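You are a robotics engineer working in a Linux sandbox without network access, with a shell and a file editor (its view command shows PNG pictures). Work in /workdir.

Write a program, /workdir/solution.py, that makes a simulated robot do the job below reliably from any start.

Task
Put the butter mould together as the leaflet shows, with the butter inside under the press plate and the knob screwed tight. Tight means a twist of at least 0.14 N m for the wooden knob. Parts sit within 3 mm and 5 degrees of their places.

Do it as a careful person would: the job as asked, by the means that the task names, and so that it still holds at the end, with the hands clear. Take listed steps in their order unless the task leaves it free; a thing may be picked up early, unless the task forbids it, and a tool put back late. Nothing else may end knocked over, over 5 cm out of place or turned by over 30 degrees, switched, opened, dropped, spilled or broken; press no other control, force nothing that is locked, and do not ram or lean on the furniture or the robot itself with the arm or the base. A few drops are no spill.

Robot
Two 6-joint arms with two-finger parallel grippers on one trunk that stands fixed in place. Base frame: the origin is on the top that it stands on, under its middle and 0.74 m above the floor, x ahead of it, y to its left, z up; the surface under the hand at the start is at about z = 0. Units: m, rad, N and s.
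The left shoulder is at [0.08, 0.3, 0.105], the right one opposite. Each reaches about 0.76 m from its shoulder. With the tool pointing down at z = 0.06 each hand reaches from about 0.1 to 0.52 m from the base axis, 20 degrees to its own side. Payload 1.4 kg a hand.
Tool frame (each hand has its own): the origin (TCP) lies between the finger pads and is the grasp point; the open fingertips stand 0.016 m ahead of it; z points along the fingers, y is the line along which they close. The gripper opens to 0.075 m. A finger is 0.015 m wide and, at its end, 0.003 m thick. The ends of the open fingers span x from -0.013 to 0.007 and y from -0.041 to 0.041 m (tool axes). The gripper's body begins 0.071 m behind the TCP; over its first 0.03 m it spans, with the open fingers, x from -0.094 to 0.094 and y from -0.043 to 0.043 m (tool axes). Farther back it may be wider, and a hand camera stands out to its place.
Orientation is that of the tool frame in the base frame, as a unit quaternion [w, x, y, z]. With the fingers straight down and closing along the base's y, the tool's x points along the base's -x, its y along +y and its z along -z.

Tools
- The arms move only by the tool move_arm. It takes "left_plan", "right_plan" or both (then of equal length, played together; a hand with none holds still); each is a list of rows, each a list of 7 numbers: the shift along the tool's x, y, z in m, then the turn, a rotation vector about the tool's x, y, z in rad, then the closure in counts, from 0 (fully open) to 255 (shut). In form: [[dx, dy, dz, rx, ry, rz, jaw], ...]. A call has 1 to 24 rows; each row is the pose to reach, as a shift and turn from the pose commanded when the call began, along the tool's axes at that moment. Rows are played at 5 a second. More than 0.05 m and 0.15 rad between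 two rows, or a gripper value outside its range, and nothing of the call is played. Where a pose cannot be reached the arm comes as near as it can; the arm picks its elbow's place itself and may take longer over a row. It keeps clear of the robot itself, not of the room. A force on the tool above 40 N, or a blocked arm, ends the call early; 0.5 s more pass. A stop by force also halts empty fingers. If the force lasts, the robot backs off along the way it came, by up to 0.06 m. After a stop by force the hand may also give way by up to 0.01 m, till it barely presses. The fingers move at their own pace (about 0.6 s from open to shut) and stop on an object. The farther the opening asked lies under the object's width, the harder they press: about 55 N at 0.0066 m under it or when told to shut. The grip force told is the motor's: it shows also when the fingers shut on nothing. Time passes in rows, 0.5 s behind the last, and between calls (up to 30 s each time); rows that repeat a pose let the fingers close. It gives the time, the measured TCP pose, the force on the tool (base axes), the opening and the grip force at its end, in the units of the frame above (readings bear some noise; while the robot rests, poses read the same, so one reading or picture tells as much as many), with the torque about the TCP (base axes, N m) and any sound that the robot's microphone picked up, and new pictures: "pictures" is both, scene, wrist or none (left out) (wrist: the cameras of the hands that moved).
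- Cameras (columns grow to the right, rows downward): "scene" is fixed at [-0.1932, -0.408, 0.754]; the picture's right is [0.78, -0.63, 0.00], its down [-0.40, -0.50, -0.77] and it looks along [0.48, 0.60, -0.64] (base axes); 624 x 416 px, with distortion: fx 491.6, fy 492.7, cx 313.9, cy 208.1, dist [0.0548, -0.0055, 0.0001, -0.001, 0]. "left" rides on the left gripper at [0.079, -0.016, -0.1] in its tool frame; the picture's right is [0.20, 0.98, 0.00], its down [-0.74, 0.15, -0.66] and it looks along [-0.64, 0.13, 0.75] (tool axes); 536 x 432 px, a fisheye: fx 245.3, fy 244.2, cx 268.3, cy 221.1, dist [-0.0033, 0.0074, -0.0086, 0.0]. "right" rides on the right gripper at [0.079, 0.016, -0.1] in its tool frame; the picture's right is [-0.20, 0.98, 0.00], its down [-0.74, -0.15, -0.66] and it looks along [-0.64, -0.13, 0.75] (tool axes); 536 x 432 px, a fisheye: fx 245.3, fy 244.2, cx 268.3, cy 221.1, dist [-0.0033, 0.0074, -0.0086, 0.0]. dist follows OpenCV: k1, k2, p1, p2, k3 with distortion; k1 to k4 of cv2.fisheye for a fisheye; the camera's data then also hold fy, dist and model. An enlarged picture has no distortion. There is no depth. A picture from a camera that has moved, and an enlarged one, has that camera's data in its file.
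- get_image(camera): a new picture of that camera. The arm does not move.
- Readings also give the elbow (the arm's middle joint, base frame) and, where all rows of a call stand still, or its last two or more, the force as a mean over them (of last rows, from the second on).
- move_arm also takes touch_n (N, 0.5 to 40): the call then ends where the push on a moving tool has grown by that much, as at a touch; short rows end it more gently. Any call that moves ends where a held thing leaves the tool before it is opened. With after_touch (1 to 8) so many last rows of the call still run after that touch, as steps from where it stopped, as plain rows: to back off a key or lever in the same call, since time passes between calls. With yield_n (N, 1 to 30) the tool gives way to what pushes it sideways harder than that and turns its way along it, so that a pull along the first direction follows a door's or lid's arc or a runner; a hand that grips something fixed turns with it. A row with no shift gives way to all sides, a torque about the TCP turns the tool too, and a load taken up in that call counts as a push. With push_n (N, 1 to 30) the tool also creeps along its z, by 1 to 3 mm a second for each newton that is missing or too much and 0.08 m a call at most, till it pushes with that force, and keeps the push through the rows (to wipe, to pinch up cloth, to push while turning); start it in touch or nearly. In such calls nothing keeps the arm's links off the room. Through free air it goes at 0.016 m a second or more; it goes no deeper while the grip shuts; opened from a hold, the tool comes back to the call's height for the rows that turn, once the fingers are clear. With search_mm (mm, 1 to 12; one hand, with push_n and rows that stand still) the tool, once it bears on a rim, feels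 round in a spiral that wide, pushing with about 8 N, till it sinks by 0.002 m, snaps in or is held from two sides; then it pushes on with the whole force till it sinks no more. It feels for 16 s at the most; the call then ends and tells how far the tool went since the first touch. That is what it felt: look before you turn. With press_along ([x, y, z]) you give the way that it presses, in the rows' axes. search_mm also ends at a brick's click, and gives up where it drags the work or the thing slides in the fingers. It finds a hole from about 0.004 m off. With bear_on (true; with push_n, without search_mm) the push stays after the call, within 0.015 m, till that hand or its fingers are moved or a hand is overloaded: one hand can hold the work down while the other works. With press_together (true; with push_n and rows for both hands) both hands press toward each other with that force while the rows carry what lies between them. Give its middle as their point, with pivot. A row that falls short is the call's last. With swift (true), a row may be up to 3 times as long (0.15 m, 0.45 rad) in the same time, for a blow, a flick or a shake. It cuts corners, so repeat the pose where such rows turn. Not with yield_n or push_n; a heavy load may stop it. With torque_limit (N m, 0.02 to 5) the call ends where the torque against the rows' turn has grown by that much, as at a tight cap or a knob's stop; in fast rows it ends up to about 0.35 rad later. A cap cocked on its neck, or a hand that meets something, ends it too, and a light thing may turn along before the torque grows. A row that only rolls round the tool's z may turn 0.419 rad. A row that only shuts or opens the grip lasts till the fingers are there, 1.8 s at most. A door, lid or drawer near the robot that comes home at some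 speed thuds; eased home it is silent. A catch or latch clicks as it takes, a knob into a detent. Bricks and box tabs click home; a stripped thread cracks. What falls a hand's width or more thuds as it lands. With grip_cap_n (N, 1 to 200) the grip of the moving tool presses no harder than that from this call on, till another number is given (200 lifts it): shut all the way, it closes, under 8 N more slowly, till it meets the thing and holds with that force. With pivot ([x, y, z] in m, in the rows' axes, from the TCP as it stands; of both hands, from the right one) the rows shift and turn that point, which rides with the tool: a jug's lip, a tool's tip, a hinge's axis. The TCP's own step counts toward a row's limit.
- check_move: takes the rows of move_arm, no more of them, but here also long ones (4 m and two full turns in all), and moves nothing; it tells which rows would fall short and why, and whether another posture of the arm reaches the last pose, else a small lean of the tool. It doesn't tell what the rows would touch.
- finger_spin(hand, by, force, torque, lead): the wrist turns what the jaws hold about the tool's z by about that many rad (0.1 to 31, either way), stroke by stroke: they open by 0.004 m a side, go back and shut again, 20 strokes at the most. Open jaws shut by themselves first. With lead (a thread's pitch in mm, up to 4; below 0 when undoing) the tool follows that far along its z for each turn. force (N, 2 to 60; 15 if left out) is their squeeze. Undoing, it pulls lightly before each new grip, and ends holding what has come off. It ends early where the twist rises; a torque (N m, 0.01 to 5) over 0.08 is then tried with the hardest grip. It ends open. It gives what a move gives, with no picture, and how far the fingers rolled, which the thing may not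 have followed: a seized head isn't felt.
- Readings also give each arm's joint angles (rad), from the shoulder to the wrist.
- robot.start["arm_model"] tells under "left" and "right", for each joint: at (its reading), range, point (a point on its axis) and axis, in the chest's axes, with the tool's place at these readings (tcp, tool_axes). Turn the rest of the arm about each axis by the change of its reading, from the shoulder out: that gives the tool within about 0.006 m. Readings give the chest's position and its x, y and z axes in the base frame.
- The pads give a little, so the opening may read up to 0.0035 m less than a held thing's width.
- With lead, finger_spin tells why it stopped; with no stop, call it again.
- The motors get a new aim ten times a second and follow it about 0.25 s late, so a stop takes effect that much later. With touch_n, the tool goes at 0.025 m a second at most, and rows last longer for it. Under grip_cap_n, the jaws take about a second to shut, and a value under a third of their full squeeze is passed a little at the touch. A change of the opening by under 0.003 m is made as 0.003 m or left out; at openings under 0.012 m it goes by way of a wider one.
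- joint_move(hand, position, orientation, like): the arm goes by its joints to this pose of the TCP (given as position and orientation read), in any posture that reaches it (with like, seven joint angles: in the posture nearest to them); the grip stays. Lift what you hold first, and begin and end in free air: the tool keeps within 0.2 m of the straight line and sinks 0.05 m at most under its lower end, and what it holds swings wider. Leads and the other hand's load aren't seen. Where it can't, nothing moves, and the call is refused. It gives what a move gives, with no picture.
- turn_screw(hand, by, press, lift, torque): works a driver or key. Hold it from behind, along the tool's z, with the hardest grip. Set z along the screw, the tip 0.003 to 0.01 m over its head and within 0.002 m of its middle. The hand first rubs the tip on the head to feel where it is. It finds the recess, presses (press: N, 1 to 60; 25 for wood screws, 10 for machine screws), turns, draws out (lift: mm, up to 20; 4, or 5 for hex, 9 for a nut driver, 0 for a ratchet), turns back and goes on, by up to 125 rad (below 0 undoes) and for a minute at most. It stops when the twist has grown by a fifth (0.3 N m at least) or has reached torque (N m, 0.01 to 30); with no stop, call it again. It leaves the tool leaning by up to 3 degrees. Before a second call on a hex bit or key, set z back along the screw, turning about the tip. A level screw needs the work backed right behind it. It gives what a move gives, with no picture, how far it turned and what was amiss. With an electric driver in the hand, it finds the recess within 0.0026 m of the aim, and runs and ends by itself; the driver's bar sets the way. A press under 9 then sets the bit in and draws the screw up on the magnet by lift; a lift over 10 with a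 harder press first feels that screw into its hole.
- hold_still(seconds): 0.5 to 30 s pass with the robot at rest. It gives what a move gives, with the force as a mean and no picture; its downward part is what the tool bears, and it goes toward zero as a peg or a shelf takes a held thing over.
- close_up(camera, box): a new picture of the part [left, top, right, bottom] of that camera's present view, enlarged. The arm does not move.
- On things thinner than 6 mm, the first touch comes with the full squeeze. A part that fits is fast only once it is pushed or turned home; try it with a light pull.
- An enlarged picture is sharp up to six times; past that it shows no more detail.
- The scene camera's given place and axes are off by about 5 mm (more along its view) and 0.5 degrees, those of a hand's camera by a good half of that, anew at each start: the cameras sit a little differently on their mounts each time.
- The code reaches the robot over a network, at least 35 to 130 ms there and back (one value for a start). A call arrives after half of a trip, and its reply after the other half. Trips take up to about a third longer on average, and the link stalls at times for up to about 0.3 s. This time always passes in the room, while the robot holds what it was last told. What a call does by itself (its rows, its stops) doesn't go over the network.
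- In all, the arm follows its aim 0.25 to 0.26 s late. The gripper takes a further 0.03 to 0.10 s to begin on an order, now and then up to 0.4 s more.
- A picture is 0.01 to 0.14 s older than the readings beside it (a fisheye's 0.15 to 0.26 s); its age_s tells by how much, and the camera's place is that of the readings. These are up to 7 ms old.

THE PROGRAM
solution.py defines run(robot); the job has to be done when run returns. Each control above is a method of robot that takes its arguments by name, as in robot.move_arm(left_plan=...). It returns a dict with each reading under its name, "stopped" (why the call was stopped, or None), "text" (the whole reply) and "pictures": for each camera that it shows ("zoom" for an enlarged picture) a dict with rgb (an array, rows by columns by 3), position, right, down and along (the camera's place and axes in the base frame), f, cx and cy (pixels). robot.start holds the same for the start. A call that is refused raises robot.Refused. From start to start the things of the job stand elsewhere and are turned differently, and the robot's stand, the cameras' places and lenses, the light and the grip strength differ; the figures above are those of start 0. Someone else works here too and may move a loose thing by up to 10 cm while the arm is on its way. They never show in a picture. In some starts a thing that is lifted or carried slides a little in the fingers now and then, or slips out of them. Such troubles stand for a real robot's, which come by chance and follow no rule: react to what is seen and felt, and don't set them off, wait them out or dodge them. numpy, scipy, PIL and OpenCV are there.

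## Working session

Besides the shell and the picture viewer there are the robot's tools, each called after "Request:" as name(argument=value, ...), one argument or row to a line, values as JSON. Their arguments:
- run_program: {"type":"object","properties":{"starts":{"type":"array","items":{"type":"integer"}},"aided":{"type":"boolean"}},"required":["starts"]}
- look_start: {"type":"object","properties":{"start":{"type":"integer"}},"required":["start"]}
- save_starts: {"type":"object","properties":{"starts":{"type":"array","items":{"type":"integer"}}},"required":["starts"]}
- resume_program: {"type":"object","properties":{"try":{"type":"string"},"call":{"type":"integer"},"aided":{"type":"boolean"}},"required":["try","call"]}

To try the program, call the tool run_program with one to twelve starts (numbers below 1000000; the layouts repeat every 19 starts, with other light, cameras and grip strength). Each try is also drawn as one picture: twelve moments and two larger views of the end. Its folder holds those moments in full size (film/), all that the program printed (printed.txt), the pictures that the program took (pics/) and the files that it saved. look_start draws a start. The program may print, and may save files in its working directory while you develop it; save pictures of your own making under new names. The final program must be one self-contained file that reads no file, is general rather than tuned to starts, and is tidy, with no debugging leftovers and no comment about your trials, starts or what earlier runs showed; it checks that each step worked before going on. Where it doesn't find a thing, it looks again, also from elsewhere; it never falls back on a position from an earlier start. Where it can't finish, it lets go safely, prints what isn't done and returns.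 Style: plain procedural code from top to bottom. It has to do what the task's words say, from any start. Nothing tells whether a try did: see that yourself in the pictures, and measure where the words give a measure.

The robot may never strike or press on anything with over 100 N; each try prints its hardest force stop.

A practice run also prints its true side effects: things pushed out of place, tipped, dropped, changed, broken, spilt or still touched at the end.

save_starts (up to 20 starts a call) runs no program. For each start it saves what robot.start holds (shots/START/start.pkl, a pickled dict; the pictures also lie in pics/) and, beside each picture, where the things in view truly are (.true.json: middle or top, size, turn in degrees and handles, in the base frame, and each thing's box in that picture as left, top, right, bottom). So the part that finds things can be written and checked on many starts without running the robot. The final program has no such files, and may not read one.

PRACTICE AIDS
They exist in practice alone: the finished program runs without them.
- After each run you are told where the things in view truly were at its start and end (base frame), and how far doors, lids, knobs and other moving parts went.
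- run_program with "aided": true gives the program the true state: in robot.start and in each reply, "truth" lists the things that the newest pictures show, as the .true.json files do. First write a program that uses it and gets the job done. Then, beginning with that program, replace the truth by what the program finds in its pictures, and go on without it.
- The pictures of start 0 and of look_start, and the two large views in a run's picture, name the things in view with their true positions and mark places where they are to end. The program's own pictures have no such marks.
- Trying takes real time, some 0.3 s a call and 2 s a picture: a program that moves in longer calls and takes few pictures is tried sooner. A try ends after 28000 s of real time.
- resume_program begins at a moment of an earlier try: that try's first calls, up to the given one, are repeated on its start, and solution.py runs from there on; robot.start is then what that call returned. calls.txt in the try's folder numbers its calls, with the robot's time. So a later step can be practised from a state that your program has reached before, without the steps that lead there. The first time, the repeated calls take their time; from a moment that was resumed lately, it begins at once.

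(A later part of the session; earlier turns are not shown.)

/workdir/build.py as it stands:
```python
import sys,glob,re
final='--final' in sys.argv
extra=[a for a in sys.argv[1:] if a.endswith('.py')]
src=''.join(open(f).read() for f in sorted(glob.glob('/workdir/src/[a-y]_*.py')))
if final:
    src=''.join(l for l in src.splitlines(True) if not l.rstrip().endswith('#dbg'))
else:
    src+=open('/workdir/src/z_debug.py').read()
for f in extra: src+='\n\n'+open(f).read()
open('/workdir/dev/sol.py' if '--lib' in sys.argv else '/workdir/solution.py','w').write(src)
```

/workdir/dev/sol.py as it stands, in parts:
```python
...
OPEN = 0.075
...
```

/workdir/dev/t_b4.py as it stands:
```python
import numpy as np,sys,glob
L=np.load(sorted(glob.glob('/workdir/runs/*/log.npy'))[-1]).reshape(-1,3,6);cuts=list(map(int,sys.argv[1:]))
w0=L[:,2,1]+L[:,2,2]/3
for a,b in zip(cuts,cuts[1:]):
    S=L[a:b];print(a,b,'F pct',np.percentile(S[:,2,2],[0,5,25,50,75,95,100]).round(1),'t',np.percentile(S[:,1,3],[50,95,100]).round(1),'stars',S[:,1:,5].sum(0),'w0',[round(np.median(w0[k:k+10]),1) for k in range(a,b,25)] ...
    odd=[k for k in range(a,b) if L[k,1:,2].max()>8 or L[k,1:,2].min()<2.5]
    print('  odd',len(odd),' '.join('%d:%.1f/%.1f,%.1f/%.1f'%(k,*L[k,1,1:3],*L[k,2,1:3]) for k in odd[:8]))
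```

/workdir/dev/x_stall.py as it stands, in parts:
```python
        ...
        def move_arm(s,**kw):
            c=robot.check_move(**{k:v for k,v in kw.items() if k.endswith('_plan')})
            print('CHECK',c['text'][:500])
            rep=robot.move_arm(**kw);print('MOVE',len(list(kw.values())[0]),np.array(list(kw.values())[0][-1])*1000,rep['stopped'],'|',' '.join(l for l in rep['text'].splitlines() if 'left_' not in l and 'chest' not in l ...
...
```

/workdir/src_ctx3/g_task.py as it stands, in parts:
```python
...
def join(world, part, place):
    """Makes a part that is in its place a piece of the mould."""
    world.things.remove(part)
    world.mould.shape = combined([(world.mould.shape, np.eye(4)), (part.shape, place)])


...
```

Request:
resume_program(
  try="051_start36",
  call=282,
  aided=true,
)

```text
start 36: the program ran to its end; ended at 1722 s after 901 calls; force stops 0; side effects: bm butter broken; picture: runs/054_start36/film.png
truly, at the start (base frame, m): mould base middle [0.3, 0.012, 0.011], turned -156.0 degrees; mould side middle [0.231, 0.3, 0.045], turned 114.0 degrees; mould end middle [0.452, 0.262, 0.04], turned -84.0 degrees; mould clamp middle [0.193, -0.159, 0.02], turned -81.0 degrees; mould side middle [0.286, 0.324, 0.045], turned 114.0 degrees; mould end middle [0.458, 0.202, 0.04], turned -84.0 degrees; mould clamp middle [0.191, -0.422, 0.02], turned 88.0 degrees; butter block middle [0.458, -0.221, 0.029], turned -90.0 degrees; press plate middle [0.477, -0.381, 0.016], turned -20.0 degrees; wooden knob middle [0.291, -0.146, 0.019], turned 57.0 degrees; end holder middle [0.455, 0.232, 0.012], turned -84.0 degrees; butter dish middle [0.458, -0.221, 0.005], turned -90.0 degrees; side holder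 middle [0.259, 0.312, 0.012], turned -66.0 degrees; leaflet middle [0.667, -0.058, 0.133], turned -94.0 degrees; scrubbing brush middle [0.71, 0.473, 0.042], turned -96.0 degrees
truly, at the end (base frame, m): mould base middle [0.3, 0.012, 0.011], turned -156.0 degrees; mould side middle [0.314, -0.019, 0.047], turned 25.0 degrees; mould end middle [0.359, 0.04, 0.052], turned -156.0 degrees; mould clamp middle [0.222, -0.023, 0.072], turned 25.0 degrees; mould side middle [0.285, 0.044, 0.047], turned -156.0 degrees; mould end middle [0.239, -0.015, 0.052], turned -156.0 degrees; mould clamp middle [0.377, 0.048, 0.072], turned 24.0 degrees; butter block middle [0.456, -0.232, 0.029], turned -91.0 degrees; press plate middle [0.477, -0.381, 0.016], turned -20.0 degrees; wooden knob middle [0.291, -0.146, 0.019], turned 57.0 degrees; butter dish middle [0.46, -0.22, 0.005], turned -90.0 degrees; side holder middle [0.259, 0.312, 0.012], turned -66.0 degrees; leaflet middle [0.667, -0.058, 0.133], turned -94.0 degrees; end holder middle [0.455, 0.232, 0.012], turned -84.0 degrees
```

```bash
cd /workdir; python3 dev/t_b4.py 0 150 300; python3 - <<'EOF'
import numpy as np,glob
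np.set_printoptions(suppress=True,linewidth=200,precision=1)
L=np.load(sorted(glob.glob('runs/*/log.npy'))[-1]).reshape(-1,3,6)
for a,b in ((0,150),(150,300)):
    print(np.unique(L[a:b,1,1].round(1),return_counts=True))
for k in list(range(8)): print(k,L[k,0,:2],L[k,1],L[k,2,:4])
EOF
```

```text
0 150 F pct [ 0.   3.3  4.   6.4  7.1  8.7 14.5] t [1.2 1.4 1.7] stars [58.  0.] w0 [np.float64(49.7), np.float64(39.9), np.float64(40.2), np.float64(40.0), np.float64(39.9), np.float64(40.0)]
  odd 20 3:46.7/9.6,46.7/9.0 4:46.7/8.6,46.7/9.3 5:45.9/14.0,45.9/14.5 6:46.7/8.5,46.7/8.1 7:46.4/10.5,46.4/10.5 8:46.7/8.6,46.7/9.2 9:46.2/12.1,46.2/12.5 12:46.7/8.0,46.7/8.6
150 300 F pct [3.2 3.4 4.1 6.4 7.3 8.2 8.7] t [1.1 1.4 1.6] stars [66.  0.] w0 [np.float64(40.0), np.float64(40.1), np.float64(40.0), np.float64(40.0), np.float64(40.1), np.float64(40.0)]
  odd 15 152:37.5/8.6,37.8/8.4 155:37.5/8.7,37.5/8.7 163:37.8/8.2,37.8/7.3 186:37.5/7.3,37.5/8.1 190:37.5/7.8,37.5/8.1 191:37.5/8.3,37.5/7.8 197:37.5/8.2,37.5/8.2 200:37.8/8.0,37.8/8.4
(array([37.5, 37.8, 38.1, 38.3, 38.6, 41. , 44. , 45.9, 46.2, 46.4, 46.7, 47.3, 47.5]), array([ 9, 64,  4,  2, 54,  1,  1,  1,  2,  1,  6,  4,  1]))
(array([37.5, 37.8, 38.1, 38.3, 38.6]), array([10, 73,  8,  1, 58]))
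0 [65.9 66.2] [46.5 47.3  7.   1.2  2.   0. ] [46.5 47.3  6.9  1.5]
1 [60.  60.2] [46.5 47.3  7.   1.2  2.   0. ] [46.5 47.3  6.7  1.6]
2 [56.2 56.4] [46.5 47.5  6.1  1.1  2.   0. ] [46.5 47.5  6.5  1.6]
3 [55.9 55.4] [46.5 46.7  9.6  1.4  2.   0. ] [46.5 46.7  9.   1.6]
4 [68.5 68.6] [46.5 46.7  8.6  1.3  2.   0. ] [46.5 46.7  9.3  1.6]
5 [70.3 69.9] [46.5 45.9 14.   1.1  2.   1. ] [46.5 45.9 14.5  1.5]
6 [65.3 64.8] [46.5 46.7  8.5  1.4  2.   0. ] [46.5 46.7  8.1  1.6]
7 [67.4 67.8] [46.5 46.4 10.5  1.   2.   1. ] [46.5 46.4 10.5  1.6]
```

```bash
cd /workdir; for r in 041 042 043 044 045 047; do d=$(ls -d runs/${r}_*|head -1); echo "=== $d"; awk '/^H=|^def run/{c++} c>=2' $d/solution.py | tail -n 14 | cut -c1-220; done; for f in dev/x_butter.py dev/x_butter2.py dev/x_butter3.py; do echo == $f; tail -n 16 $f | cut -c1-200; done
```

```text
=== runs/041_start33
def run(robot):
    print(robot.start['text'])
    for k in range(4):
        r=robot.hold_still(seconds=0.5);print(s(r),r['right_wrist_force'],r['right_position'])
    r=robot.get_image(camera='right');print([t for t in r['truth'] if 'butter' in t['name']])
    for k in range(6):
        r=robot.move_arm(right_plan=[[0,0,-.004,0,0,0,92]]);print(s(r),r['right_wrist_force'],r['right_position'],r['stopped'])
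    r=robot.get_image(camera='right');print([t for t in r['truth'] if 'butter' in t['name']])
=== runs/042_start33
    for k in range(10):
        out=[]
        for j in range(6):
            g(.055);a=g(.0477);out.append(s(a))
            if a[H+'_finger_force']>4.5: break
        if a[H+'_finger_force']<1: print(out,'DENT');return
        b=mv([shift(z=z)@home for z in (.005,.01,.015,.02,.025,.025)],.0477)
        z=bz()
        d=mv([shift(z=z)@home for z in (.02,.015,.01,.005,0,-.001,-.001)],.0477)
        print(out,s(b),z,'%.1f'%(b[H+'_position'][2]*1e3),s(d))
    for op in np.arange(.0474,.043,-.0003):
        g(.055);a=g(op);h=robot.hold_still(seconds=1);g(.055);c=g(.048)
        print('%.1f'%(op*1e3),s(a),s(h),' test',s(c))
        if c[H+'_finger_force']<.7: break
=== runs/043_start33
    def mv(rows,op,**k):
        jaw=round(255*(1-op/OPEN))
        r=robot.move_arm(**{H+'_plan':[[*map(float,to_step(inv(aim[0])@X)),jaw] for X in rows]},**k)
        aim[0]=read_pose(r,H) if r['stopped'] else rows[-1]
        log.append((75*(1-jaw/255),r[H+'_width']*1e3,r[H+'_finger_force'],r['clock']-T[0],len(rows),bool(r['stopped'])));T[0]=r['clock']
        return r
    def g(op,n=2,**k): return mv([aim[0]]*n,op,**k)
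    mv([shift(z=z)@home for z in (.02,.04,.06,.06)],.06)
    rng=np.random.default_rng(0)
    for start in (.051,.052,.055,.062,.075):
        for k in range(40):
            g(start);g(.0477)
    for k in range(120): g(rng.uniform(.035,.07))
    np.save('log.npy',np.array(log))
=== runs/044_start33
    def mv(rows,op,**k):
        jaw=round(255*(1-op/OPEN))
        r=robot.move_arm(**{H+'_plan':[[*map(float,to_step(inv(aim[0])@X)),jaw] for X in rows]},**k)
        aim[0]=read_pose(r,H) if r['stopped'] else rows[-1]
        log.append((75*(1-jaw/255),r[H+'_width']*1e3,r[H+'_finger_force'],r['clock']-T[0],len(rows),bool(r['stopped'])));T[0]=r['clock']
        return r
    def g(op,n=2,**k): return mv([home]*n,op,**k)
    rng=np.random.default_rng(0);w0=49.5
    for k in range(450):
        op=(w0-rng.uniform(.3,2.2))*1e-3
        g(op+.007);g(op);r=g(op,3)
        w,f=r[H+'_width']*1e3,r[H+'_finger_force']
        w0=.8*w0+.2*(w+f/3.3) if f>1 else min(w0,w+.3)-.1
    np.save('log.npy',np.array(log))
=== runs/045_start33
        aim[0]=read_pose(r,H) if r['stopped'] else rows[-1]
        log.append((75*(1-jaw/255),r[H+'_width']*1e3,r[H+'_finger_force'],r['clock']-T[0],len(rows),bool(r['stopped'])));T[0]=r['clock']
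        return r
    def g(op,n=2,**k): return mv([home]*n,op,**k)
    rng=np.random.default_rng(0);w0=49.6
    for mode in ['lattice']*250+[5]*100+[4]*100+[6]*100:
        r=g((w0+rng.uniform(4,12))*1e-3,grip_cap_n=200);o=r[H+'_width']*1e3
        if mode=='lattice':
            op=(o-(np.ceil((o-(w0-2.1))/1.02)-.3)*1.02)*1e-3;g(op)
        else: op=0;g(0,grip_cap_n=mode)
        r=g(op,3)
        w,f=r[H+'_width']*1e3,r[H+'_finger_force']
        w0=.8*w0+.2*(w+f/3) if f>1 else min(w0,w+.3)-.1
    np.save('log.npy',np.array(log));g(.06,grip_cap_n=200)
=== runs/047_start33
        r=robot.move_arm(**{H+'_plan':[[*map(float,to_step(inv(aim[0])@X)),jaw] for X,jaw in zip(rows,jaws)]},**k)
        aim[0]=read_pose(r,H) if r['stopped'] else rows[-1]
        log.append((75*(1-jaws[-1]/255),r[H+'_width']*1e3,r[H+'_finger_force'],r['clock']-T[0],len(rows),bool(r['stopped'])));T[0]=r['clock']
        return r
    def g(op,n=2,**k): return mv([home]*n,[op]*n,**k)
    rng=np.random.default_rng(0);w0=49.6
    for mode in ['moving']*200+['still']*100:
        r=g((w0+rng.uniform(15,22))*1e-3)
        op=(w0-2.5)*1e-3
        mv([home@shift(.001*(mode=='moving')),home,home],[op,op+.0009,op+.0009])
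        r=mv([shift(z=z)@home for z in (.004,.008,.004,0,0)],[op+.0009]*5)
        w,f=r[H+'_width']*1e3,r[H+'_finger_force']
        if f<1: w0=min(w0,w+.3)-.1
    np.save('log.npy',np.array(log));g(.06)
== dev/x_butter.py
    try: rest(world,partner(world,arm));take(world,arm,part,plan.grasp)
    except Stop: pass
    set_fingers=real_set
    def grip(op,cap):
        r=robot.move_arm(**{arm.hand+'_plan':[[0,0,0,0,0,0,round(255*(1-op/OPEN))]]*2},grip_cap_n=cap);say(arm,r,op,cap,r['stopped'])
    def mv(rows,op):
        r=robot.move_arm(**{arm.hand+'_plan':[[*map(float,to_step(inv(arm.aim)@T)),round(255*(1-op/OPEN))] for T in rows]},pictures='wrist');arm.aim=rows[-1]
        t=[t for t in r['truth'] if t['name']=='butter block'][0]
        say(arm,r,'   moved',r['stopped'],np.round(t['centre']*1e3 if hasattr(t['centre'],'shape') else np.array(t['centre'])*1e3,1),t.get('tilt'),np.array(r[arm.hand+'_position'])*1e3)
    home=arm.aim
    for op in (.0492,.049,.0487,.0487,.0484,.0484,.048):
        grip(.06,200);grip(op,200)
        mv([shift(z=z)@home for z in (.004,.008,.012,.012)],op)
        mv([shift(y=y,z=.012)@home for y in (.02,-.015,.02,-.015,0,0)],op)
        mv([shift(z=z)@home for z in (.008,.004,0,0)],op)
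    grip(.062,200)
== dev/x_butter2.py
    set_fingers=stop
    try: rest(world,partner(world,arm));take(world,arm,part,plan.grasp)
    except Stop: pass
    set_fingers=real_set
    def grip(op,cap):
        r=robot.move_arm(**{arm.hand+'_plan':[[0,0,0,0,0,0,round(255*(1-op/OPEN))]]*2},grip_cap_n=cap);say(arm,r,op,cap,r['stopped'])
    def g(op,cap,n=2):
        return robot.move_arm(**{arm.hand+'_plan':[[0,0,0,0,0,0,round(255*(1-op/OPEN))]]*n},grip_cap_n=cap)
    for op,cap in ((0,2.5),(0,3),(.046,3),(0,3.5),(0,4)):
        out=[]
        for k in range(16):
            t=g(CH.uniform(.06,.072),200)['clock'];r=g(op,cap);h=robot.hold_still(seconds=1)
            out.append('%.1f/%.1f%s%s'%(h[arm.hand+'_width']*1e3,h[arm.hand+'_finger_force'],'*'*bool(r['stopped']),'!'*(abs(r[arm.hand+'_width']-h[arm.hand+'_width'])>.0005)))
        print(op,cap,' '.join(out),file=sys.__stdout__)
    grip(.062,200);grip(0,1);grip(.062,200)
CH=np.random.default_rng(1)
== dev/x_butter3.py
        return robot.move_arm(**{arm.hand+'_plan':[[0,0,0,0,0,0,round(255*(1-op/OPEN))]]*n},grip_cap_n=200)
    def mv(rows,op,pic='none'):
        r=robot.move_arm(**{arm.hand+'_plan':[[*map(float,to_step(inv(arm.aim)@T)),round(255*(1-op/OPEN))] for T in rows]},pictures=pic)
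        arm.aim=read_pose(r,arm.hand) if r['stopped'] else rows[-1]
        return r
    def s(r): return '%.1f/%.1f%s'%(r[arm.hand+'_width']*1e3,r[arm.hand+'_finger_force'],'*'*bool(r['stopped']))
    def z(r):
        t=[t for t in r['truth'] if t['name']=='butter block'][0];return 'z%.0f t%s'%((r[arm.hand+'_position'][2]-t['centre'][2])*1e3,t.get('tilt'))
    home=arm.aim
    for op in [.0478]*6+[.0481]*6+[.0484]*6:
        g(.068);a=g(op)
        b=mv([shift(z=z)@home for z in (.005,.01,.015,.02,.025,.025)],op,'wrist')
        c=mv([shift(x=-y/2,y=y,z=.03)@home for y in (.03,.06,.03,0,-.03,-.03,0,0)],op,'wrist')
        d=mv([shift(z=z)@home for z in (.02,.015,.01,.005,0,-.003,-.003)],op)
        print('%.1f'%(op*1e3),s(a),s(b),z(b),s(c),z(c),s(d),file=sys.__stdout__)
    g(.065)
```

```bash
cd /workdir; python3 - <<'EOF'
import numpy as np,glob
np.set_printoptions(suppress=True,linewidth=200,precision=2)
L=np.load('runs/054_start36/log.npy').reshape(-1,3,6)
for k in list(range(45)): print(k,L[k,0,:2],L[k,1],L[k,2,:4])
EOF
```

```text
0 [65.88 66.2 ] [46.47 47.3   7.    1.2   2.    0.  ] [46.47 47.3   6.9   1.5 ]
1 [60.  60.2] [46.47 47.3   7.    1.2   2.    0.  ] [46.47 47.3   6.7   1.6 ]
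2 [56.18 56.4 ] [46.47 47.5   6.1   1.1   2.    0.  ] [46.47 47.5   6.5   1.6 ]
3 [55.88 55.4 ] [46.47 46.7   9.6   1.4   2.    0.  ] [46.47 46.7   9.    1.6 ]
4 [68.53 68.6 ] [46.47 46.7   8.6   1.3   2.    0.  ] [46.47 46.7   9.3   1.6 ]
5 [70.29 69.9 ] [46.47 45.9  14.    1.1   2.    1.  ] [46.47 45.9  14.5   1.5 ]
6 [65.29 64.8 ] [46.47 46.7   8.5   1.4   2.    0.  ] [46.47 46.7   8.1   1.6 ]
7 [67.35 67.8 ] [46.47 46.4  10.5   1.    2.    1.  ] [46.47 46.4  10.5   1.6 ]
8 [64.41 64.5 ] [46.47 46.7   8.6   1.1   2.    1.  ] [46.47 46.7   9.2   1.6 ]
9 [70.59 70.5 ] [46.47 46.2  12.1   1.3   2.    0.  ] [46.47 46.2  12.5   1.6 ]
10 [68.53 68.  ] [46.47 47.3   6.4   1.1   2.    0.  ] [46.47 47.3   6.3   1.6 ]
11 [55.59 55.1 ] [46.47 47.3   6.6   1.2   2.    0.  ] [46.47 47.3   6.5   1.5 ]
12 [69.41 69.4 ] [46.47 46.7   8.    1.2   2.    0.  ] [46.47 46.7   8.6   1.5 ]
13 [56.18 55.6 ] [46.47 46.2  11.8   1.1   2.    1.  ] [46.47 46.2  11.3   1.6 ]
14 [67.35 67.2 ] [46.47 46.7   0.    1.1   2.    1.  ] [46.47 46.7   0.    1.5 ]
15 [55.59 55.9 ] [43.82 44.    0.5   1.4   2.    0.  ] [43.82 44.    0.9   1.6 ]
16 [64.12 64.  ] [41.18 41.    0.    1.1   2.    1.  ] [41.18 41.    0.1   1.5 ]
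17 [55.88 55.9 ] [38.24 38.6   3.8   1.2   2.    0.  ] [38.24 38.6   3.    1.6 ]
18 [52.06 51.6 ] [38.24 37.8   6.4   1.    2.    0.  ] [38.24 37.8   6.3   1.6 ]
19 [53.82 54.  ] [38.24 38.6   3.9   1.2   2.    0.  ] [38.24 38.6   3.8   1.6 ]
20 [47.65 47.5 ] [38.24 37.8   6.4   1.    2.    1.  ] [38.24 37.8   6.5   1.5 ]
21 [49.12 48.9 ] [38.24 38.6   3.7   1.2   2.    0.  ] [38.24 38.6   4.2   1.8 ]
22 [57.94 57.5 ] [38.24 37.8   7.2   1.    2.    1.  ] [38.24 37.8   7.5   1.6 ]
23 [57.65 57.8 ] [38.24 38.3   3.9   1.2   2.    0.  ] [38.24 38.3   3.9   1.6 ]
24 [57.06 57.5 ] [38.24 37.8   6.7   1.4   2.    0.  ] [38.24 37.8   7.6   1.6 ]
25 [53.24 52.9 ] [38.24 38.6   4.1   1.1   2.    0.  ] [38.24 38.6   4.5   1.6 ]
26 [63.24 63.5 ] [38.24 37.8   6.2   1.1   2.    1.  ] [38.24 37.8   6.1   1.5 ]
27 [62.94 62.9 ] [38.24 38.6   3.4   1.2   2.    0.  ] [38.24 38.6   3.7   1.5 ]
28 [58.24 58.6 ] [38.24 37.8   7.2   1.    2.    1.  ] [38.24 37.8   7.1   1.6 ]
29 [57.65 57.8 ] [38.24 38.6   4.3   1.2   2.    0.  ] [38.24 38.6   3.4   1.5 ]
30 [58.24 58.6 ] [38.24 37.8   7.    1.    2.    1.  ] [38.24 37.8   6.3   1.6 ]
31 [53.53 53.7 ] [38.24 38.6   4.    1.2   2.    0.  ] [38.24 38.6   4.    1.5 ]
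32 [49.41 49.4 ] [38.24 37.8   7.9   1.1   2.    1.  ] [38.24 37.8   7.9   1.5 ]
33 [58.82 58.6 ] [38.24 37.8   6.6   1.    2.    1.  ] [38.24 37.8   6.8   1.6 ]
34 [55.59 55.9 ] [38.24 38.6   4.5   1.2   2.    0.  ] [38.24 38.6   3.1   1.5 ]
35 [52.06 51.6 ] [38.24 37.8   7.2   1.4   2.    0.  ] [38.24 37.8   7.    1.5 ]
36 [55.  54.8] [38.24 38.6   4.1   1.2   2.    0.  ] [38.24 38.6   3.7   1.6 ]
37 [61.47 61.6 ] [38.24 37.8   7.6   0.9   2.    1.  ] [38.24 37.8   7.7   1.6 ]
38 [62.06 61.8 ] [38.24 37.8   6.    1.3   2.    0.  ] [38.24 37.8   6.2   1.6 ]
39 [52.94 52.9 ] [38.24 38.6   3.9   1.3   2.    0.  ] [38.24 38.6   3.5   1.6 ]
40 [56.47 56.4 ] [38.24 37.8   6.5   1.4   2.    0.  ] [38.24 37.8   7.1   1.5 ]
41 [52.35 51.8 ] [38.24 38.6   4.3   1.2   2.    0.  ] [38.24 38.6   4.2   1.5 ]
42 [56.76 56.7 ] [38.24 37.8   7.    1.1   2.    1.  ] [38.24 37.8   6.5   1.5 ]
43 [52.65 52.9 ] [38.24 38.6   4.    1.4   2.    0.  ] [38.24 38.6   4.1   1.6 ]
44 [53.53 53.7 ] [38.24 37.8   8.2   1.1   2.    1.  ] [38.24 37.8   7.4   1.5 ]
```

```bash
cd /workdir; python3 - <<'EOF'
import numpy as np,glob
np.set_printoptions(suppress=True,linewidth=220,precision=1)
for run in ('045','044','047','048'):
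    L=np.load(glob.glob('runs/%s*/log.npy'%run)[0]);L=L[:len(L)//3*3].reshape(-1,3,6)
    w0=L[:,2,1]+L[:,2,2]/3.3
    print('==',run,len(L),'w0',[round(np.median(w0[k:k+10]),1) for k in range(0,len(L),20)])
    med=np.array([np.median(w0[k:k+7]) for k in range(len(L))])
    ev=[k for k in range(1,len(L)-7) if np.median(w0[max(0,k-5):k])-np.median(w0[k+1:k+6])>1.2]
    print(ev)
    if run=='045':
        for a in (250,350,450):
            print(a,' '.join('%.1f/%.1f%s'%(l[1,1],l[1,2],'*'*int(l[1,5])) for l in L[a:a+100]))
            print('t',np.percentile(L[a:a+100,1,3],[5,50,95]))
EOF
grep -a 'width' runs/040_start3[1-7]/full.txt | grep -av pick | awk '{print $1,$4}' | sort | awk '{a[$1]=a[$1]" "$2} END{for(k in a) print k,a[k]}'
```

```text
== 045 550 w0 [np.float64(49.2), np.float64(49.3), np.float64(49.2), np.float64(49.2), np.float64(49.2), np.float64(49.2), np.float64(43.5), np.float64(43.5), np.float64(43.6), np.float64(43.5), np.float64(43.5), np.float64(43.5), np.float64(43.6), np.float64(43.3), np.float64(43.2), np.float64(43.1), np.float64(42.8), np.float64(42.7), np.float64(42.6), np.float64(42.5), np.float64(42.5), np.float64(42.1), np.float64(42.1), np.float64(42.2), np.float64(42.0), np.float64(41.9), np.float64(41.8), np.float64(41.9)]
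[115, 116, 117, 118, 119, 120, 121]
250 42.2/4.9 41.5/7.2 41.5/7.3 42.2/4.2 40.1/18.5 41.1/7.4 41.1/7.7 41.8/4.3 41.5/5.9 42.2/3.3 41.8/4.5 41.8/4.5 41.8/4.8 41.1/6.8 41.5/5.7 41.8/5.4 42.2/3.2 42.2/4.4 41.8/4.5 41.5/5.5 41.8/5.5 41.8/5.3 42.2/2.9 41.5/5.2 41.8/5.3 41.1/7.0 42.2/3.6 41.1/8.1 41.1/8.2 41.1/8.4 41.8/4.7 41.8/4.8 41.8/5.0 42.2/3.0 42.2/4.0 41.5/5.6 41.1/6.9 41.8/5.4 42.2/3.0 42.2/4.1 41.8/4.9 41.8/4.4 41.8/4.7 41.8/5.1 41.8/4.9 42.2/3.0 42.2/3.9 41.1/7.8 41.5/5.6 42.2/3.7 42.2/4.1 40.5/11.1 41.8/4.3 41.1/6.6 41.1/7.5 41.8/3.9 40.5/17.3 41.5/4.4 41.1/6.6 41.1/5.6 42.2/3.7 41.1/5.7 41.5/4.8 41.5/4.9 42.2/3.5 41.8/3.7 41.5/4.4 41.1/6.5 40.8/6.9 41.8/4.9 39.8/4.4 41.1/4.4 40.1/11.8 41.1/3.7 40.8/6.9 41.1/5.8 41.5/3.2 41.1/5.1 41.1/5.0 40.8/6.7 40.5/7.6 40.5/8.0 40.5/7.4 41.1/4.7 40.5/8.5 40.5/8.0 41.1/3.8 40.5/8.9 40.1/17.1 40.5/7.7 40.5/8.3 40.8/5.5 40.8/5.2 40.5/6.7 40.5/8.0 41.1/4.3 40.8/6.2 40.5/7.3 41.1/4.3 40.5/8.6
t [1.3 1.6 1.9]
350 41.8/2.3 41.5/3.7 39.8/11.2 40.8/5.5 41.5/3.5 40.8/5.5 40.8/5.0 41.5/3.0 40.8/5.6 40.5/7.2 41.1/4.2 41.8/2.5 41.5/3.6 39.8/11.5 41.1/4.0 41.1/5.2 41.5/3.5 40.5/7.6 39.8/10.6 41.1/4.2 41.1/4.7 40.8/5.0 40.5/7.0 40.8/4.9 40.5/7.1 40.8/5.5 40.5/6.7 40.8/5.7 40.5/7.4 41.1/3.6 41.1/4.2 41.5/3.0 40.5/7.4 39.8/16.9 39.4/5.6 39.1/15.6 41.1/4.6 40.8/5.0 40.8/4.7 40.5/6.1 41.1/3.6 41.1/4.2 40.5/6.4 41.1/3.8 41.5/2.3 41.1/3.5 41.1/4.6 41.5/2.7 40.8/5.5 40.8/5.1 41.5/3.1 41.1/4.2 41.1/4.2 40.8/4.7 40.5/6.7 40.5/7.9 40.8/5.7 41.1/3.1 39.8/10.9 39.8/11.2 39.4/11.0 40.5/5.5 40.1/7.0 39.4/10.6 39.4/11.5 40.8/4.7 40.8/4.9 41.1/3.2 39.4/10.6 40.8/4.6 41.1/3.2 40.1/7.2 40.8/4.2 41.1/2.7 40.1/7.7 39.4/10.7 40.5/5.4 40.5/5.4 41.1/3.0 40.5/5.9 40.5/5.5 40.5/5.3 40.1/7.1 39.4/11.3 40.5/5.8 41.1/3.7 39.4/11.6 40.8/4.0 41.1/2.6 40.1/7.1 40.5/5.5 40.1/7.4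 39.4/11.3 40.5/5.9 40.8/3.0 40.8/4.4 40.5/4.8 40.5/4.8 40.1/7.3 40.8/3.7
t [1.3 1.6 1.8]
450 40.5/5.6 39.8/8.2 40.5/5.4 40.5/5.3 39.4/12.8 39.8/7.3 39.8/7.8 40.5/4.4 39.8/8.6 39.8/8.4 39.8/7.6 40.5/5.2 39.8/8.3 40.1/5.6 40.1/6.8 39.8/7.4 39.8/8.3 39.8/8.0 39.8/8.5 39.8/8.0 40.1/5.5 38.4/18.4 40.1/6.2 39.4/6.7 40.5/4.2 40.5/4.8 40.5/4.5 40.5/4.5 40.5/5.4 39.8/6.9 40.5/4.1 39.8/8.1 39.8/8.3 40.1/5.4 39.8/7.1 40.1/5.4 38.4/17.2 40.5/4.1 40.1/5.6 39.8/7.1 40.1/5.8 39.8/7.4 39.8/7.2 39.8/7.5 39.8/8.1 40.5/3.9 39.4/8.2 40.1/6.0 40.1/5.2 39.1/12.4 40.5/4.7 39.4/8.5 39.8/7.9 40.1/5.0 40.1/6.0 38.4/17.8 39.4/8.6 40.1/5.6 39.8/6.4 39.8/7.6 40.1/5.4 39.1/11.7 40.5/4.9 40.1/6.0 39.8/7.2 39.8/7.5 40.5/4.1 40.5/5.1 40.1/5.9 39.8/7.1 40.1/5.2 40.1/5.7 39.1/12.6 40.5/4.3 40.5/4.9 40.5/5.1 40.1/6.1 40.1/5.6 40.1/4.7 39.4/8.8 40.1/6.3 40.1/5.6 40.1/5.6 40.1/5.4 39.1/12.2 40.1/5.5 40.1/4.8 40.1/6.4 39.8/6.6 40.1/5.5 39.1/11.9 40.1/5.9 39.1/12.5 39.4/8.3 40.1/5.4 39.8/7.0 39.8/7.7 40.5/3.8 39.4/7.9 39.4/7.8
t [1.4 1.6 2. ]
== 044 450 w0 [np.float64(49.4), np.float64(45.6), np.float64(45.7), np.float64(40.2), np.float64(40.2), np.float64(34.6), np.float64(31.9), np.float64(30.2), np.float64(30.1), np.float64(30.2), np.float64(25.7), np.float64(25.3), np.float64(25.3), np.float64(25.2), np.float64(25.5), np.float64(25.2), np.float64(25.4), np.float64(25.3), np.float64(25.9), np.float64(25.3), np.float64(25.7), np.float64(25.3), np.float64(25.5)]
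[9, 10, 11, 12, 13, 14, 15, 16, 46, 47, 48, 49, 50, 51, 52, 53, 54, 55, 56, 86, 87, 88, 89, 90, 91, 96, 97, 98, 99, 100, 101, 102, 113, 114, 115, 116, 117, 118, 131, 132, 133, 134, 135, 136, 191, 192, 193, 194, 195, 196, 197, 198, 199]
== 047 300 w0 [np.float64(45.0), np.float64(38.3), np.float64(29.9), np.float64(27.0), np.float64(25.3), np.float64(25.0), np.float64(25.1), np.float64(25.3), np.float64(25.3), np.float64(26.8), np.float64(26.2), np.float64(26.0), np.float64(25.8), np.float64(26.2), np.float64(25.7)]
[1, 2, 3, 4, 5, 8, 9, 10, 11, 12, 13, 14, 15, 16, 17, 18, 19, 20, 21, 26, 27, 28, 29, 30, 31, 32, 33, 34, 35, 36, 37, 38, 39, 40, 41, 42, 43, 54, 55, 56, 57, 58, 59, 61, 62, 63, 64, 65, 66, 67, 71, 89, 189, 190, 191, 192, 193, 194]
== 048 400 w0 [np.float64(49.4), np.float64(49.3), np.float64(49.2), np.float64(49.3), np.float64(49.3), np.float64(49.3), np.float64(49.2), np.float64(49.3), np.float64(49.2), np.float64(49.2), np.float64(48.2), np.float64(42.9), np.float64(39.8), np.float64(33.6), np.float64(30.8), np.float64(30.8), np.float64(30.8), np.float64(30.8), np.float64(30.9), np.float64(30.8)]
[202, 203, 204, 205, 211, 212, 213, 214, 215, 216, 217, 241, 242, 243, 244, 245, 246, 256, 257, 258, 259, 260, 261, 262, 263, 264, 265, 269, 270, 271, 272, 273, 274]
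runs/040_start37/full.txt:  2.9 50.6 50.7 50.8 50.9 51.0 51.3
runs/040_start35/full.txt:  51.2 51.8 51.9 52.1 52.1 52.2 52.4 52.7 7.0
runs/040_start36/full.txt:  44.8 44.9 45.5 45.6 45.8 45.9 58.5 58.7 58.7 58.8 58.9 58.9 58.9 58.9
runs/040_start33/full.txt:  0.0 0.0 0.0 0.0 0.0 0.1 0.1 0.1 0.1 0.1 0.1 0.1 0.1 0.1 0.2 0.2 0.2 0.7 1.1 1.6 2.9 53.7 53.8 53.8 54.0 54.2 54.4
runs/040_start34/full.txt:  3.3 58.7 58.7 58.8 58.8 58.9 58.9 59.0 59.1 59.4
runs/040_start32/full.txt:  3.4 56.4 56.5 56.8 56.8 56.9 57.0 57.1 57.3
runs/040_start31/full.txt:  3.4 51.7 51.8 51.8 51.9 52.0 52.3
```

```bash
cd /workdir; grep -al '^0.046 3' runs/*/printed.txt | head -2 | xargs cat | cut -c1-260; cat > dev/x_b6.py <<'EOF'
H='right'
def run(robot):
    def g(op,n=2,**k):
        r=robot.move_arm(**{H+'_plan':[[0,0,0,0,0,0,round(255*(1-op/OPEN))]]*n},**k);return r
    def s(r): return '%.1f/%.1f%s'%(r[H+'_width']*1e3,r[H+'_finger_force'],'*'*bool(r['stopped']))
    rng=np.random.default_rng(0);out=[]
    for k in range(150):
        g(rng.uniform(.06,.072));r=g(0,grip_cap_n=5);h=robot.hold_still(seconds=.5);out.append(s(r))
        if r[H+'_finger_force']>15: print('peak at',k,s(r),s(h));print(s(robot.hold_still(seconds=20)));break
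    for k in range(8):
        g(.065);out.append(s(g(0)))
    print(' '.join(out));g(.065)
EOF
python3 build.py dev/x_b6.py
```

```text
0 2.5 48.0/4.3 48.0/4.0 44.5/0.9! 44.9/5.9 45.6/3.1 44.9/5.4 45.6/3.7 44.9/5.8 45.6/2.8 46.0/2.5 45.6/2.8 46.0/2.3 45.6/3.5 46.0/2.8 45.2/4.9 44.1/6.9!
0 3 44.1/5.1 44.5/5.2 44.5/5.1 43.3/7.1 44.5/2.3 41.7/16.4! 44.1/2.2 43.7/3.9 44.1/2.7 44.5/1.6 43.3/4.6 42.9/6.5 43.7/4.1 42.9/6.5 44.5/1.8 44.1/3.1
0.046 3 46.0/0.0 45.2/0.5 45.2/0.1 44.5/1.4 45.6/0.2 45.6/0.0 44.9/1.4 44.9/0.8 44.5/1.9 46.4/0.1 45.6/0.1 45.6/0.0 44.9/1.1 46.8/0.2 44.9/0.9 47.2/0.1
0 3.5 42.1/6.0 42.5/5.7 42.5/5.1 42.5/4.7 42.5/4.8 42.5/5.0 42.1/6.9 41.7/7.4! 43.3/2.7 41.7/7.2 42.1/5.1 42.1/4.8 42.9/2.9 42.1/5.5 42.1/5.8 42.1/5.7
0 4 41.7/6.9 42.5/4.0 42.1/5.7 41.7/7.1 41.7/7.6 42.1/5.9 42.1/5.1 42.1/4.8 42.1/5.0 42.1/4.7 42.9/3.2 42.1/5.4 41.7/6.4 41.7/8.0 41.3/7.5! 41.7/5.9
0.062 200 None 0.062 0.1 0.7 t 1205.0
0 1 None 0.0406 14.2 0.6 t 1207.5
0.062 200 None 0.0616 0.1 -0.5 t 1208.7
```

Request:
resume_program(
  try="051_start36",
  call=282,
  aided=true,
)

```text
start 36: the program ran to its end; ended at 720 s after 99 calls; force stops 0; side effects: bm butter broken; picture: runs/055_start36/film.png
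truly, at the start (base frame, m): mould base middle [0.3, 0.012, 0.011], turned -156.0 degrees; mould side middle [0.231, 0.3, 0.045], turned 114.0 degrees; mould end middle [0.452, 0.262, 0.04], turned -84.0 degrees; mould clamp middle [0.193, -0.159, 0.02], turned -81.0 degrees; mould side middle [0.286, 0.324, 0.045], turned 114.0 degrees; mould end middle [0.458, 0.202, 0.04], turned -84.0 degrees; mould clamp middle [0.191, -0.422, 0.02], turned 88.0 degrees; butter block middle [0.458, -0.221, 0.029], turned -90.0 degrees; press plate middle [0.477, -0.381, 0.016], turned -20.0 degrees; wooden knob middle [0.291, -0.146, 0.019], turned 57.0 degrees; end holder middle [0.455, 0.232, 0.012], turned -84.0 degrees; butter dish middle [0.458, -0.221, 0.005], turned -90.0 degrees; side holder middle [0.259, 0.312, 0.012], turned -66.0 degrees; leaflet middle [0.667, -0.058, 0.133], turned -94.0 degrees; scrubbing brush middle [0.71, 0.473, 0.042], turned -96.0 degrees
truly, at the end (base frame, m): mould base middle [0.3, 0.012, 0.011], turned -156.0 degrees; mould side middle [0.314, -0.019, 0.047], turned 25.0 degrees; mould end middle [0.359, 0.04, 0.052], turned -156.0 degrees; mould clamp middle [0.222, -0.023, 0.072], turned 25.0 degrees; mould side middle [0.285, 0.044, 0.047], turned -156.0 degrees; mould end middle [0.239, -0.015, 0.052], turned -156.0 degrees; mould clamp middle [0.377, 0.048, 0.072], turned 24.0 degrees; butter block middle [0.458, -0.22, 0.029], turned -91.0 degrees; press plate middle [0.477, -0.381, 0.016], turned -20.0 degrees; wooden knob middle [0.291, -0.146, 0.019], turned 57.0 degrees; butter dish middle [0.458, -0.221, 0.005], turned -90.0 degrees; side holder middle [0.259, 0.312, 0.012], turned -66.0 degrees; leaflet middle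 [0.667, -0.058, 0.133], turned -94.0 degrees; end holder middle [0.455, 0.232, 0.012], turned -84.0 degrees
peak at 26 45.1/19.0 44.8/6.9
44.8/8.3
47.0/8.2 47.8/4.8 48.3/2.8 48.1/4.2 47.0/8.4 47.3/6.4 47.0/8.1 47.8/4.5 48.3/2.8 47.5/4.9 48.3/3.5 47.8/3.8 47.3/6.6 48.1/4.7 47.8/4.4 47.3/6.9 47.0/7.4 47.8/4.1 48.3/2.9 47.5/4.5 48.3/4.1 47.0/7.6 47.8/4.3 47.3/6.5 47.0/7.8 47.8/4.8 45.1/19.0 43.7/3.1 44.8/7.1 44.8/8.5 43.5/19.3 45.1/5.6 44.6/7.0 44.0/10.9 44.3/6.9
```

```bash
cd /workdir; python3 - <<'EOF'
import numpy as np,glob
np.set_printoptions(suppress=True,linewidth=220,precision=1)
L=np.load(glob.glob('runs/043*/log.npy')[0])[1:]
for b in range(5):
    S=L[b*80:(b+1)*80]
    print('open %.1f:'%S[0,0],' '.join('%.1f(%.1f)'%(l[1],l[3]) for l in S[0::2][:28]))
    print('close %.1f:'%S[1,0],' '.join('%.1f(%.1f)'%(l[1],l[3]) for l in S[1::2][:28]))
S=L[400:]
print(' '.join('%.1f>%+.1f(%.1f)'%(b[0]-a[1],b[1]-b[0],b[3]) for a,b in zip(S,S[1:])))
L=np.load(glob.glob('runs/048*/log.npy')[0]).reshape(-1,3,6)
print(' '.join('%.1f(%.1f)'%(l[1,1],l[1,3]) for l in L[:200]))
EOF
```

```text
open 50.9: 51.0(1.2) 51.0(1.0) 51.0(1.0) 51.0(1.0) 51.0(1.0) 51.0(0.9) 51.0(1.0) 51.0(1.0) 51.0(1.0) 51.0(1.0) 51.0(1.0) 51.0(0.9) 51.0(1.0) 51.0(0.9) 51.0(1.0) 51.0(1.0) 51.0(1.0) 51.0(0.9) 51.0(1.0) 51.0(0.9) 51.0(1.0) 51.0(0.9) 51.0(1.0) 51.0(0.9) 51.0(1.0) 51.0(0.9) 51.0(1.0) 51.0(0.9)
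close 47.6: 47.9(1.0) 47.9(0.9) 47.9(0.9) 47.9(1.0) 47.9(1.0) 47.9(1.0) 47.9(0.9) 47.9(1.0) 47.9(1.0) 47.9(0.9) 47.9(1.0) 47.9(1.0) 47.9(1.0) 47.9(1.0) 47.9(1.0) 47.9(0.9) 47.9(1.0) 47.9(1.0) 47.9(1.0) 47.9(1.0) 47.9(1.0) 47.9(1.0) 47.9(1.0) 47.9(1.0) 47.9(1.0) 47.9(1.0) 47.9(1.0) 47.9(1.0)
open 52.1: 52.0(1.0) 52.0(1.1) 52.0(1.2) 52.0(1.2) 52.0(1.0) 52.0(1.1) 52.0(1.0) 52.0(1.1) 52.0(1.2) 52.0(1.2) 52.0(1.0) 52.0(1.0) 52.0(1.1) 52.0(1.2) 52.0(1.0) 52.0(1.2) 52.0(1.1) 52.0(1.2) 52.0(1.1) 52.0(1.2) 52.0(1.1) 52.0(1.0) 52.0(1.0) 52.0(1.2) 52.0(1.0) 52.0(1.2) 52.0(1.0) 52.0(1.2)
close 47.6: 47.9(1.0) 47.9(1.2) 47.9(1.0) 47.9(1.1) 47.9(1.0) 47.9(1.2) 47.9(1.2) 47.9(1.2) 47.9(1.2) 47.9(1.1) 47.9(1.1) 47.9(1.2) 47.9(1.2) 47.9(1.1) 47.9(1.2) 47.9(1.3) 47.9(1.0) 47.9(1.2) 47.9(1.0) 47.9(1.2) 47.9(1.1) 47.9(1.1) 47.9(1.2) 47.9(1.1) 47.9(1.2) 47.9(1.1) 47.9(1.0) 47.9(1.1)
open 55.0: 55.1(1.2) 55.1(1.2) 55.1(1.2) 55.1(1.0) 55.1(1.3) 55.1(1.2) 55.1(1.1) 55.1(1.1) 55.1(1.2) 55.1(1.1) 55.1(1.0) 55.1(1.2) 55.1(1.0) 55.1(1.2) 55.1(1.2) 55.1(1.2) 55.1(1.0) 55.1(1.1) 55.1(1.2) 55.1(1.1) 55.1(1.0) 55.1(1.2) 55.1(1.6) 55.1(1.2) 55.1(1.0) 55.1(1.0) 55.1(1.2) 55.1(1.0)
close 47.6: 47.9(1.2) 47.9(1.1) 47.9(1.0) 47.9(1.1) 47.9(1.1) 47.9(1.2) 47.9(1.2) 47.9(1.0) 47.9(1.2) 47.9(1.0) 47.9(1.0) 47.9(1.1) 47.9(1.0) 47.9(1.1) 47.9(1.2) 47.9(1.1) 47.9(1.0) 47.9(1.2) 47.9(1.2) 47.9(1.2) 47.9(1.1) 47.9(1.0) 47.9(1.1) 47.9(1.2) 47.9(1.0) 47.9(1.1) 47.9(1.2) 47.9(1.0)
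open 62.1: 61.9(1.2) 61.9(1.2) 61.9(1.1) 61.9(1.2) 61.9(1.2) 61.9(1.2) 61.9(1.2) 61.9(1.1) 61.9(1.2) 61.9(1.2) 61.9(1.2) 61.9(1.2) 61.9(1.2) 61.9(1.2) 61.9(1.2) 61.9(1.2) 61.9(1.2) 61.9(1.2) 61.9(1.2) 61.9(1.2) 61.9(1.1) 61.9(1.2) 61.9(1.2) 61.9(1.1) 61.9(1.2) 61.9(1.0) 61.9(1.2) 61.9(1.0)
close 47.6: 47.9(1.2) 47.9(1.2) 47.9(1.2) 47.9(1.2) 47.9(1.1) 47.9(1.2) 47.9(1.2) 47.9(1.2) 47.9(1.1) 47.9(1.2) 47.9(1.2) 47.9(1.1) 47.9(1.2) 47.9(1.1) 47.9(1.2) 47.9(1.1) 47.9(1.2) 47.9(1.1) 47.9(1.4) 47.9(1.2) 47.9(1.2) 47.9(1.1) 47.9(1.4) 47.9(1.2) 47.9(1.1) 47.9(1.2) 47.9(1.1) 47.9(1.2)
open 75.0: 75.1(1.2) 75.1(1.2) 75.1(1.1) 75.1(1.2) 75.1(1.1) 75.1(1.2) 75.1(1.1) 75.1(1.2) 75.1(1.2) 75.1(1.2) 75.1(1.2) 75.1(1.2) 75.1(1.1) 75.1(1.2) 75.1(1.1) 75.1(1.2) 75.1(1.2) 75.1(1.1) 75.1(1.2) 75.1(1.1) 75.1(1.2) 75.1(1.1) 75.1(1.2) 75.1(1.1) 75.1(1.2) 75.1(1.2) 75.1(1.2) 75.1(1.2)
close 47.6: 47.9(1.2) 47.9(1.2) 47.9(1.2) 47.9(1.2) 47.9(1.2) 47.9(1.2) 47.9(1.2) 47.9(1.2) 47.9(1.1) 47.9(1.2) 47.9(1.1) 47.9(1.2) 47.9(1.2) 47.9(1.2) 47.9(1.2) 47.9(1.2) 47.9(1.2) 47.9(1.2) 47.9(1.2) 47.9(1.2) 47.9(1.2) 47.9(1.2) 47.9(1.2) 47.9(1.2) 47.9(1.2) 47.9(1.1) 47.9(1.2) 47.9(1.1)
-12.7>-0.5(1.2) -7.4>-0.5(1.1) -0.4>+0.4(1.0) 27.5>+0.4(1.2) 3.2>-0.1(1.0) -10.8>-0.1(1.1) 4.5>+0.3(1.0) -6.8>-0.0(1.0) 13.5>+0.4(1.4) -4.5>+0.4(1.1) -28.9>+0.0(1.2) 30.0>-0.1(1.2) -28.7>-0.2(1.2) 24.6>+0.3(1.1) -19.7>-0.1(1.2) 24.2>-0.4(1.2) -11.1>+0.3(1.2) -8.5>+0.3(1.1) 3.8>+0.3(1.0) -14.1>+0.1(1.2) 3.4>-0.3(0.9) 19.4>+0.7(1.2) -1.6>+1.6(1.0) -2.7>-0.4(1.0) -7.6>+0.5(1.2) 21.0>+0.0(1.1) -0.6>+0.6(1.0) -10.9>+0.1(1.2) -1.6>+1.6(0.9) -0.1>+0.1(1.0) -10.7>+0.5(1.0) -9.3>+0.4(1.2) 20.2>-0.5(1.1) -6.3>+0.6(1.2) -8.2>+0.0(1.2) 6.2>-0.1(1.1) 14.2>-0.2(1.2) 1.6>-1.6(1.0) -18.4>+0.3(1.2) 7.1>+0.1(1.2) -8.9>-0.3(1.1) 10.0>+0.2(1.0) -9.3>+0.1(1.0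) 1.9>+1.2(1.0) 16.2>-0.2(1.2) -23.1>-0.1(1.1) 14.0>+0.3(1.2) -19.2>+0.2(1.2) 26.0>-0.2(1.1) -1.3>+1.3(1.0) -20.7>-0.4(1.2) 22.8>+0.4(1.2) -28.9>+0.0(1.2) 9.7>+0.1(1.1) -6.6>-0.2(1.2) 10.8>+0.1(1.2) 11.9>-0.0(1.2) -20.0>-0.1(1.1) -6.0>+0.3(1.2) 12.0>-0.1(1.2) -6.9>+0.1(1.2) -4.0>-0.1(0.9) 17.2>-0.2(1.2) -9.5>+0.3(1.2) 12.6>+0.7(1.2) -17.1>+0.1(1.1) 25.7>+0.1(1.2) -20.4>+0.3(1.2) -9.1>+0.3(1.1) 18.0>+0.0(1.2) 10.3>-0.4(1.0) -16.7>-0.3(1.2) 18.5>+0.5(1.2) -16.6>-0.4(1.2) -2.0>-1.0(0.9) 7.8>+0.3(1.2) 12.6>+0.3(1.2) -1.8>+1.8(0.9) -18.8>-0.2(1.6) 10.5>+0.4(1.2) -9.5>-0.4(1.2) 1.5>-1.5(0.9) 10.6>+0.3(1.2) -13.5>-0.4(1.2) 11.6>+0.3(1.2) -0.9>+0.9(1.0) 6.7>+0.4(1.1) -28.9>-0.0(1.2) 21.5>+0.3(1.2) 6.5>-0.4(1.0) 1.8>+1.2(1.0) -34.4>+0.4(1.3) 29.3>-0.4(1.2) 4.5>-0.4(1.0) -0.5>+0.5(1.0) -28.7>-0.2(1.1) 29.0>-0.1(1.2) -2.8>-0.2(1.0) -2.2>-0.9(1.0) -11.1>+0.2(1.2) -8.8>-0.4(1.1) 20.1>-0.0(1.2) 4.5>-0.4(1.0) -22.6>-0.5(1.6) 9.9>+0.3(1.1) -3.5>+0.4(1.0) 16.6>+0.4(1.0) -31.5>-0.5(1.2) 24.6>+0.3(1.2) -4.4>-0.4(1.1) -20.2>+0.1(1.2) 24.3>-0.5(1.2) -24.2>+0.4(1.2) 25.5>+0.4(1.2) -9.0>+0.1(1.1) 14.6>+0.4(1.2) -30.6>-0.3(1.2) 27.3>-0.5(1.2) -26.5>-0.3(1.2)
46.9(1.4) 46.9(1.3) 46.9(1.0) 47.3(1.4) 47.3(1.1) 47.3(1.1) 47.6(1.2) 47.6(1.2) 47.6(1.1) 47.6(1.4) 47.6(1.2) 47.6(1.2) 47.6(1.2) 47.6(1.2) 47.6(1.2) 47.6(1.2) 47.6(1.2) 47.6(1.2) 47.6(1.0) 47.6(1.4) 47.6(1.2) 47.6(1.0) 47.6(1.3) 47.6(1.2) 47.6(1.2) 47.6(1.2) 47.6(1.4) 47.6(1.2) 47.6(1.1) 47.6(1.2) 47.6(1.2) 47.6(1.2) 47.6(1.2) 47.6(1.4) 47.6(1.2) 47.6(1.2) 47.6(1.1) 47.6(1.2) 47.6(1.2) 47.6(1.2) 47.6(1.1) 47.6(1.2) 47.6(1.2) 47.6(1.2) 47.6(1.1) 47.6(1.2) 47.6(1.2) 47.6(1.2) 47.6(1.2) 47.6(1.2) 47.6(1.1) 47.6(1.4) 47.6(1.2) 47.6(1.2) 47.6(1.1) 47.6(1.2) 47.6(1.2) 47.6(1.2) 47.6(1.2) 47.6(1.1) 47.6(1.2) 47.6(1.0) 47.6(1.1) 47.6(1.2) 47.6(1.2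) 47.6(1.2) 47.6(1.2) 47.6(1.2) 47.6(1.2) 47.6(1.0) 47.6(1.1) 47.6(1.4) 47.6(1.2) 47.6(1.2) 47.6(1.2) 47.6(1.1) 47.6(1.1) 47.6(1.2) 47.6(1.2) 47.6(1.2) 47.6(1.1) 47.6(1.2) 47.6(1.2) 47.6(1.2) 47.6(1.1) 47.6(1.2) 47.6(1.2) 47.6(1.2) 47.6(1.1) 47.6(1.2) 47.6(1.2) 47.6(1.2) 47.6(1.1) 47.6(1.2) 47.6(1.2) 47.6(1.4) 47.6(1.2) 47.6(1.2) 47.6(1.2) 47.6(1.2) 47.6(1.5) 47.6(1.2) 47.6(1.2) 47.6(1.2) 47.6(1.2) 47.6(1.2) 47.6(1.2) 47.6(1.1) 47.6(1.4) 47.6(1.2) 47.6(1.1) 47.6(1.2) 47.6(1.2) 47.6(1.2) 47.6(1.5) 47.6(1.2) 47.6(1.2) 47.6(1.2) 47.6(1.2) 47.6(1.0) 47.6(1.2) 47.6(1.2) 47.6(1.4) 47.6(1.2) 47.6(1.2) 47.6(1.1) 47.6(1.2) 47.6(1.2) 47.6(1.2) 47.6(1.1) 47.6(1.4) 47.6(1.2) 47.6(1.2) 47.6(1.1) 47.6(1.2) 47.6(1.2) 47.6(1.4) 47.6(1.4) 47.6(1.2) 47.6(1.1) 47.6(1.2) 47.6(1.2) 47.6(1.2) 47.6(1.2) 47.6(1.2) 47.6(1.2) 47.6(1.2) 47.6(1.1) 47.6(1.2) 47.6(1.2) 47.6(1.0) 47.6(1.3) 47.6(1.1) 47.6(1.2) 47.6(1.2) 47.6(1.1) 47.6(1.2) 47.6(1.2) 47.6(1.1) 47.6(1.2) 47.6(1.2) 47.6(1.1) 47.6(1.2) 47.6(1.2) 47.6(1.2) 47.6(1.2) 47.6(1.2) 47.6(1.2) 47.6(1.2) 47.6(1.1) 47.6(1.2) 47.6(1.2) 47.6(1.2) 47.6(1.2) 47.6(1.2) 47.6(1.2) 47.6(1.2) 47.6(1.2) 47.6(1.1) 47.6(1.2) 47.6(1.2) 47.6(1.1) 47.6(1.2) 47.6(1.2) 47.6(1.2) 47.6(1.1) 47.6(1.1) 47.6(1.2) 47.6(1.2) 47.6(1.2) 47.6(1.2) 47.6(1.1) 47.6(1.3) 47.6(1.2) 47.6(1.2) 47.6(1.1) 47.6(1.0) 47.6(1.2) 47.6(1.2) 47.6(1.1)
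```

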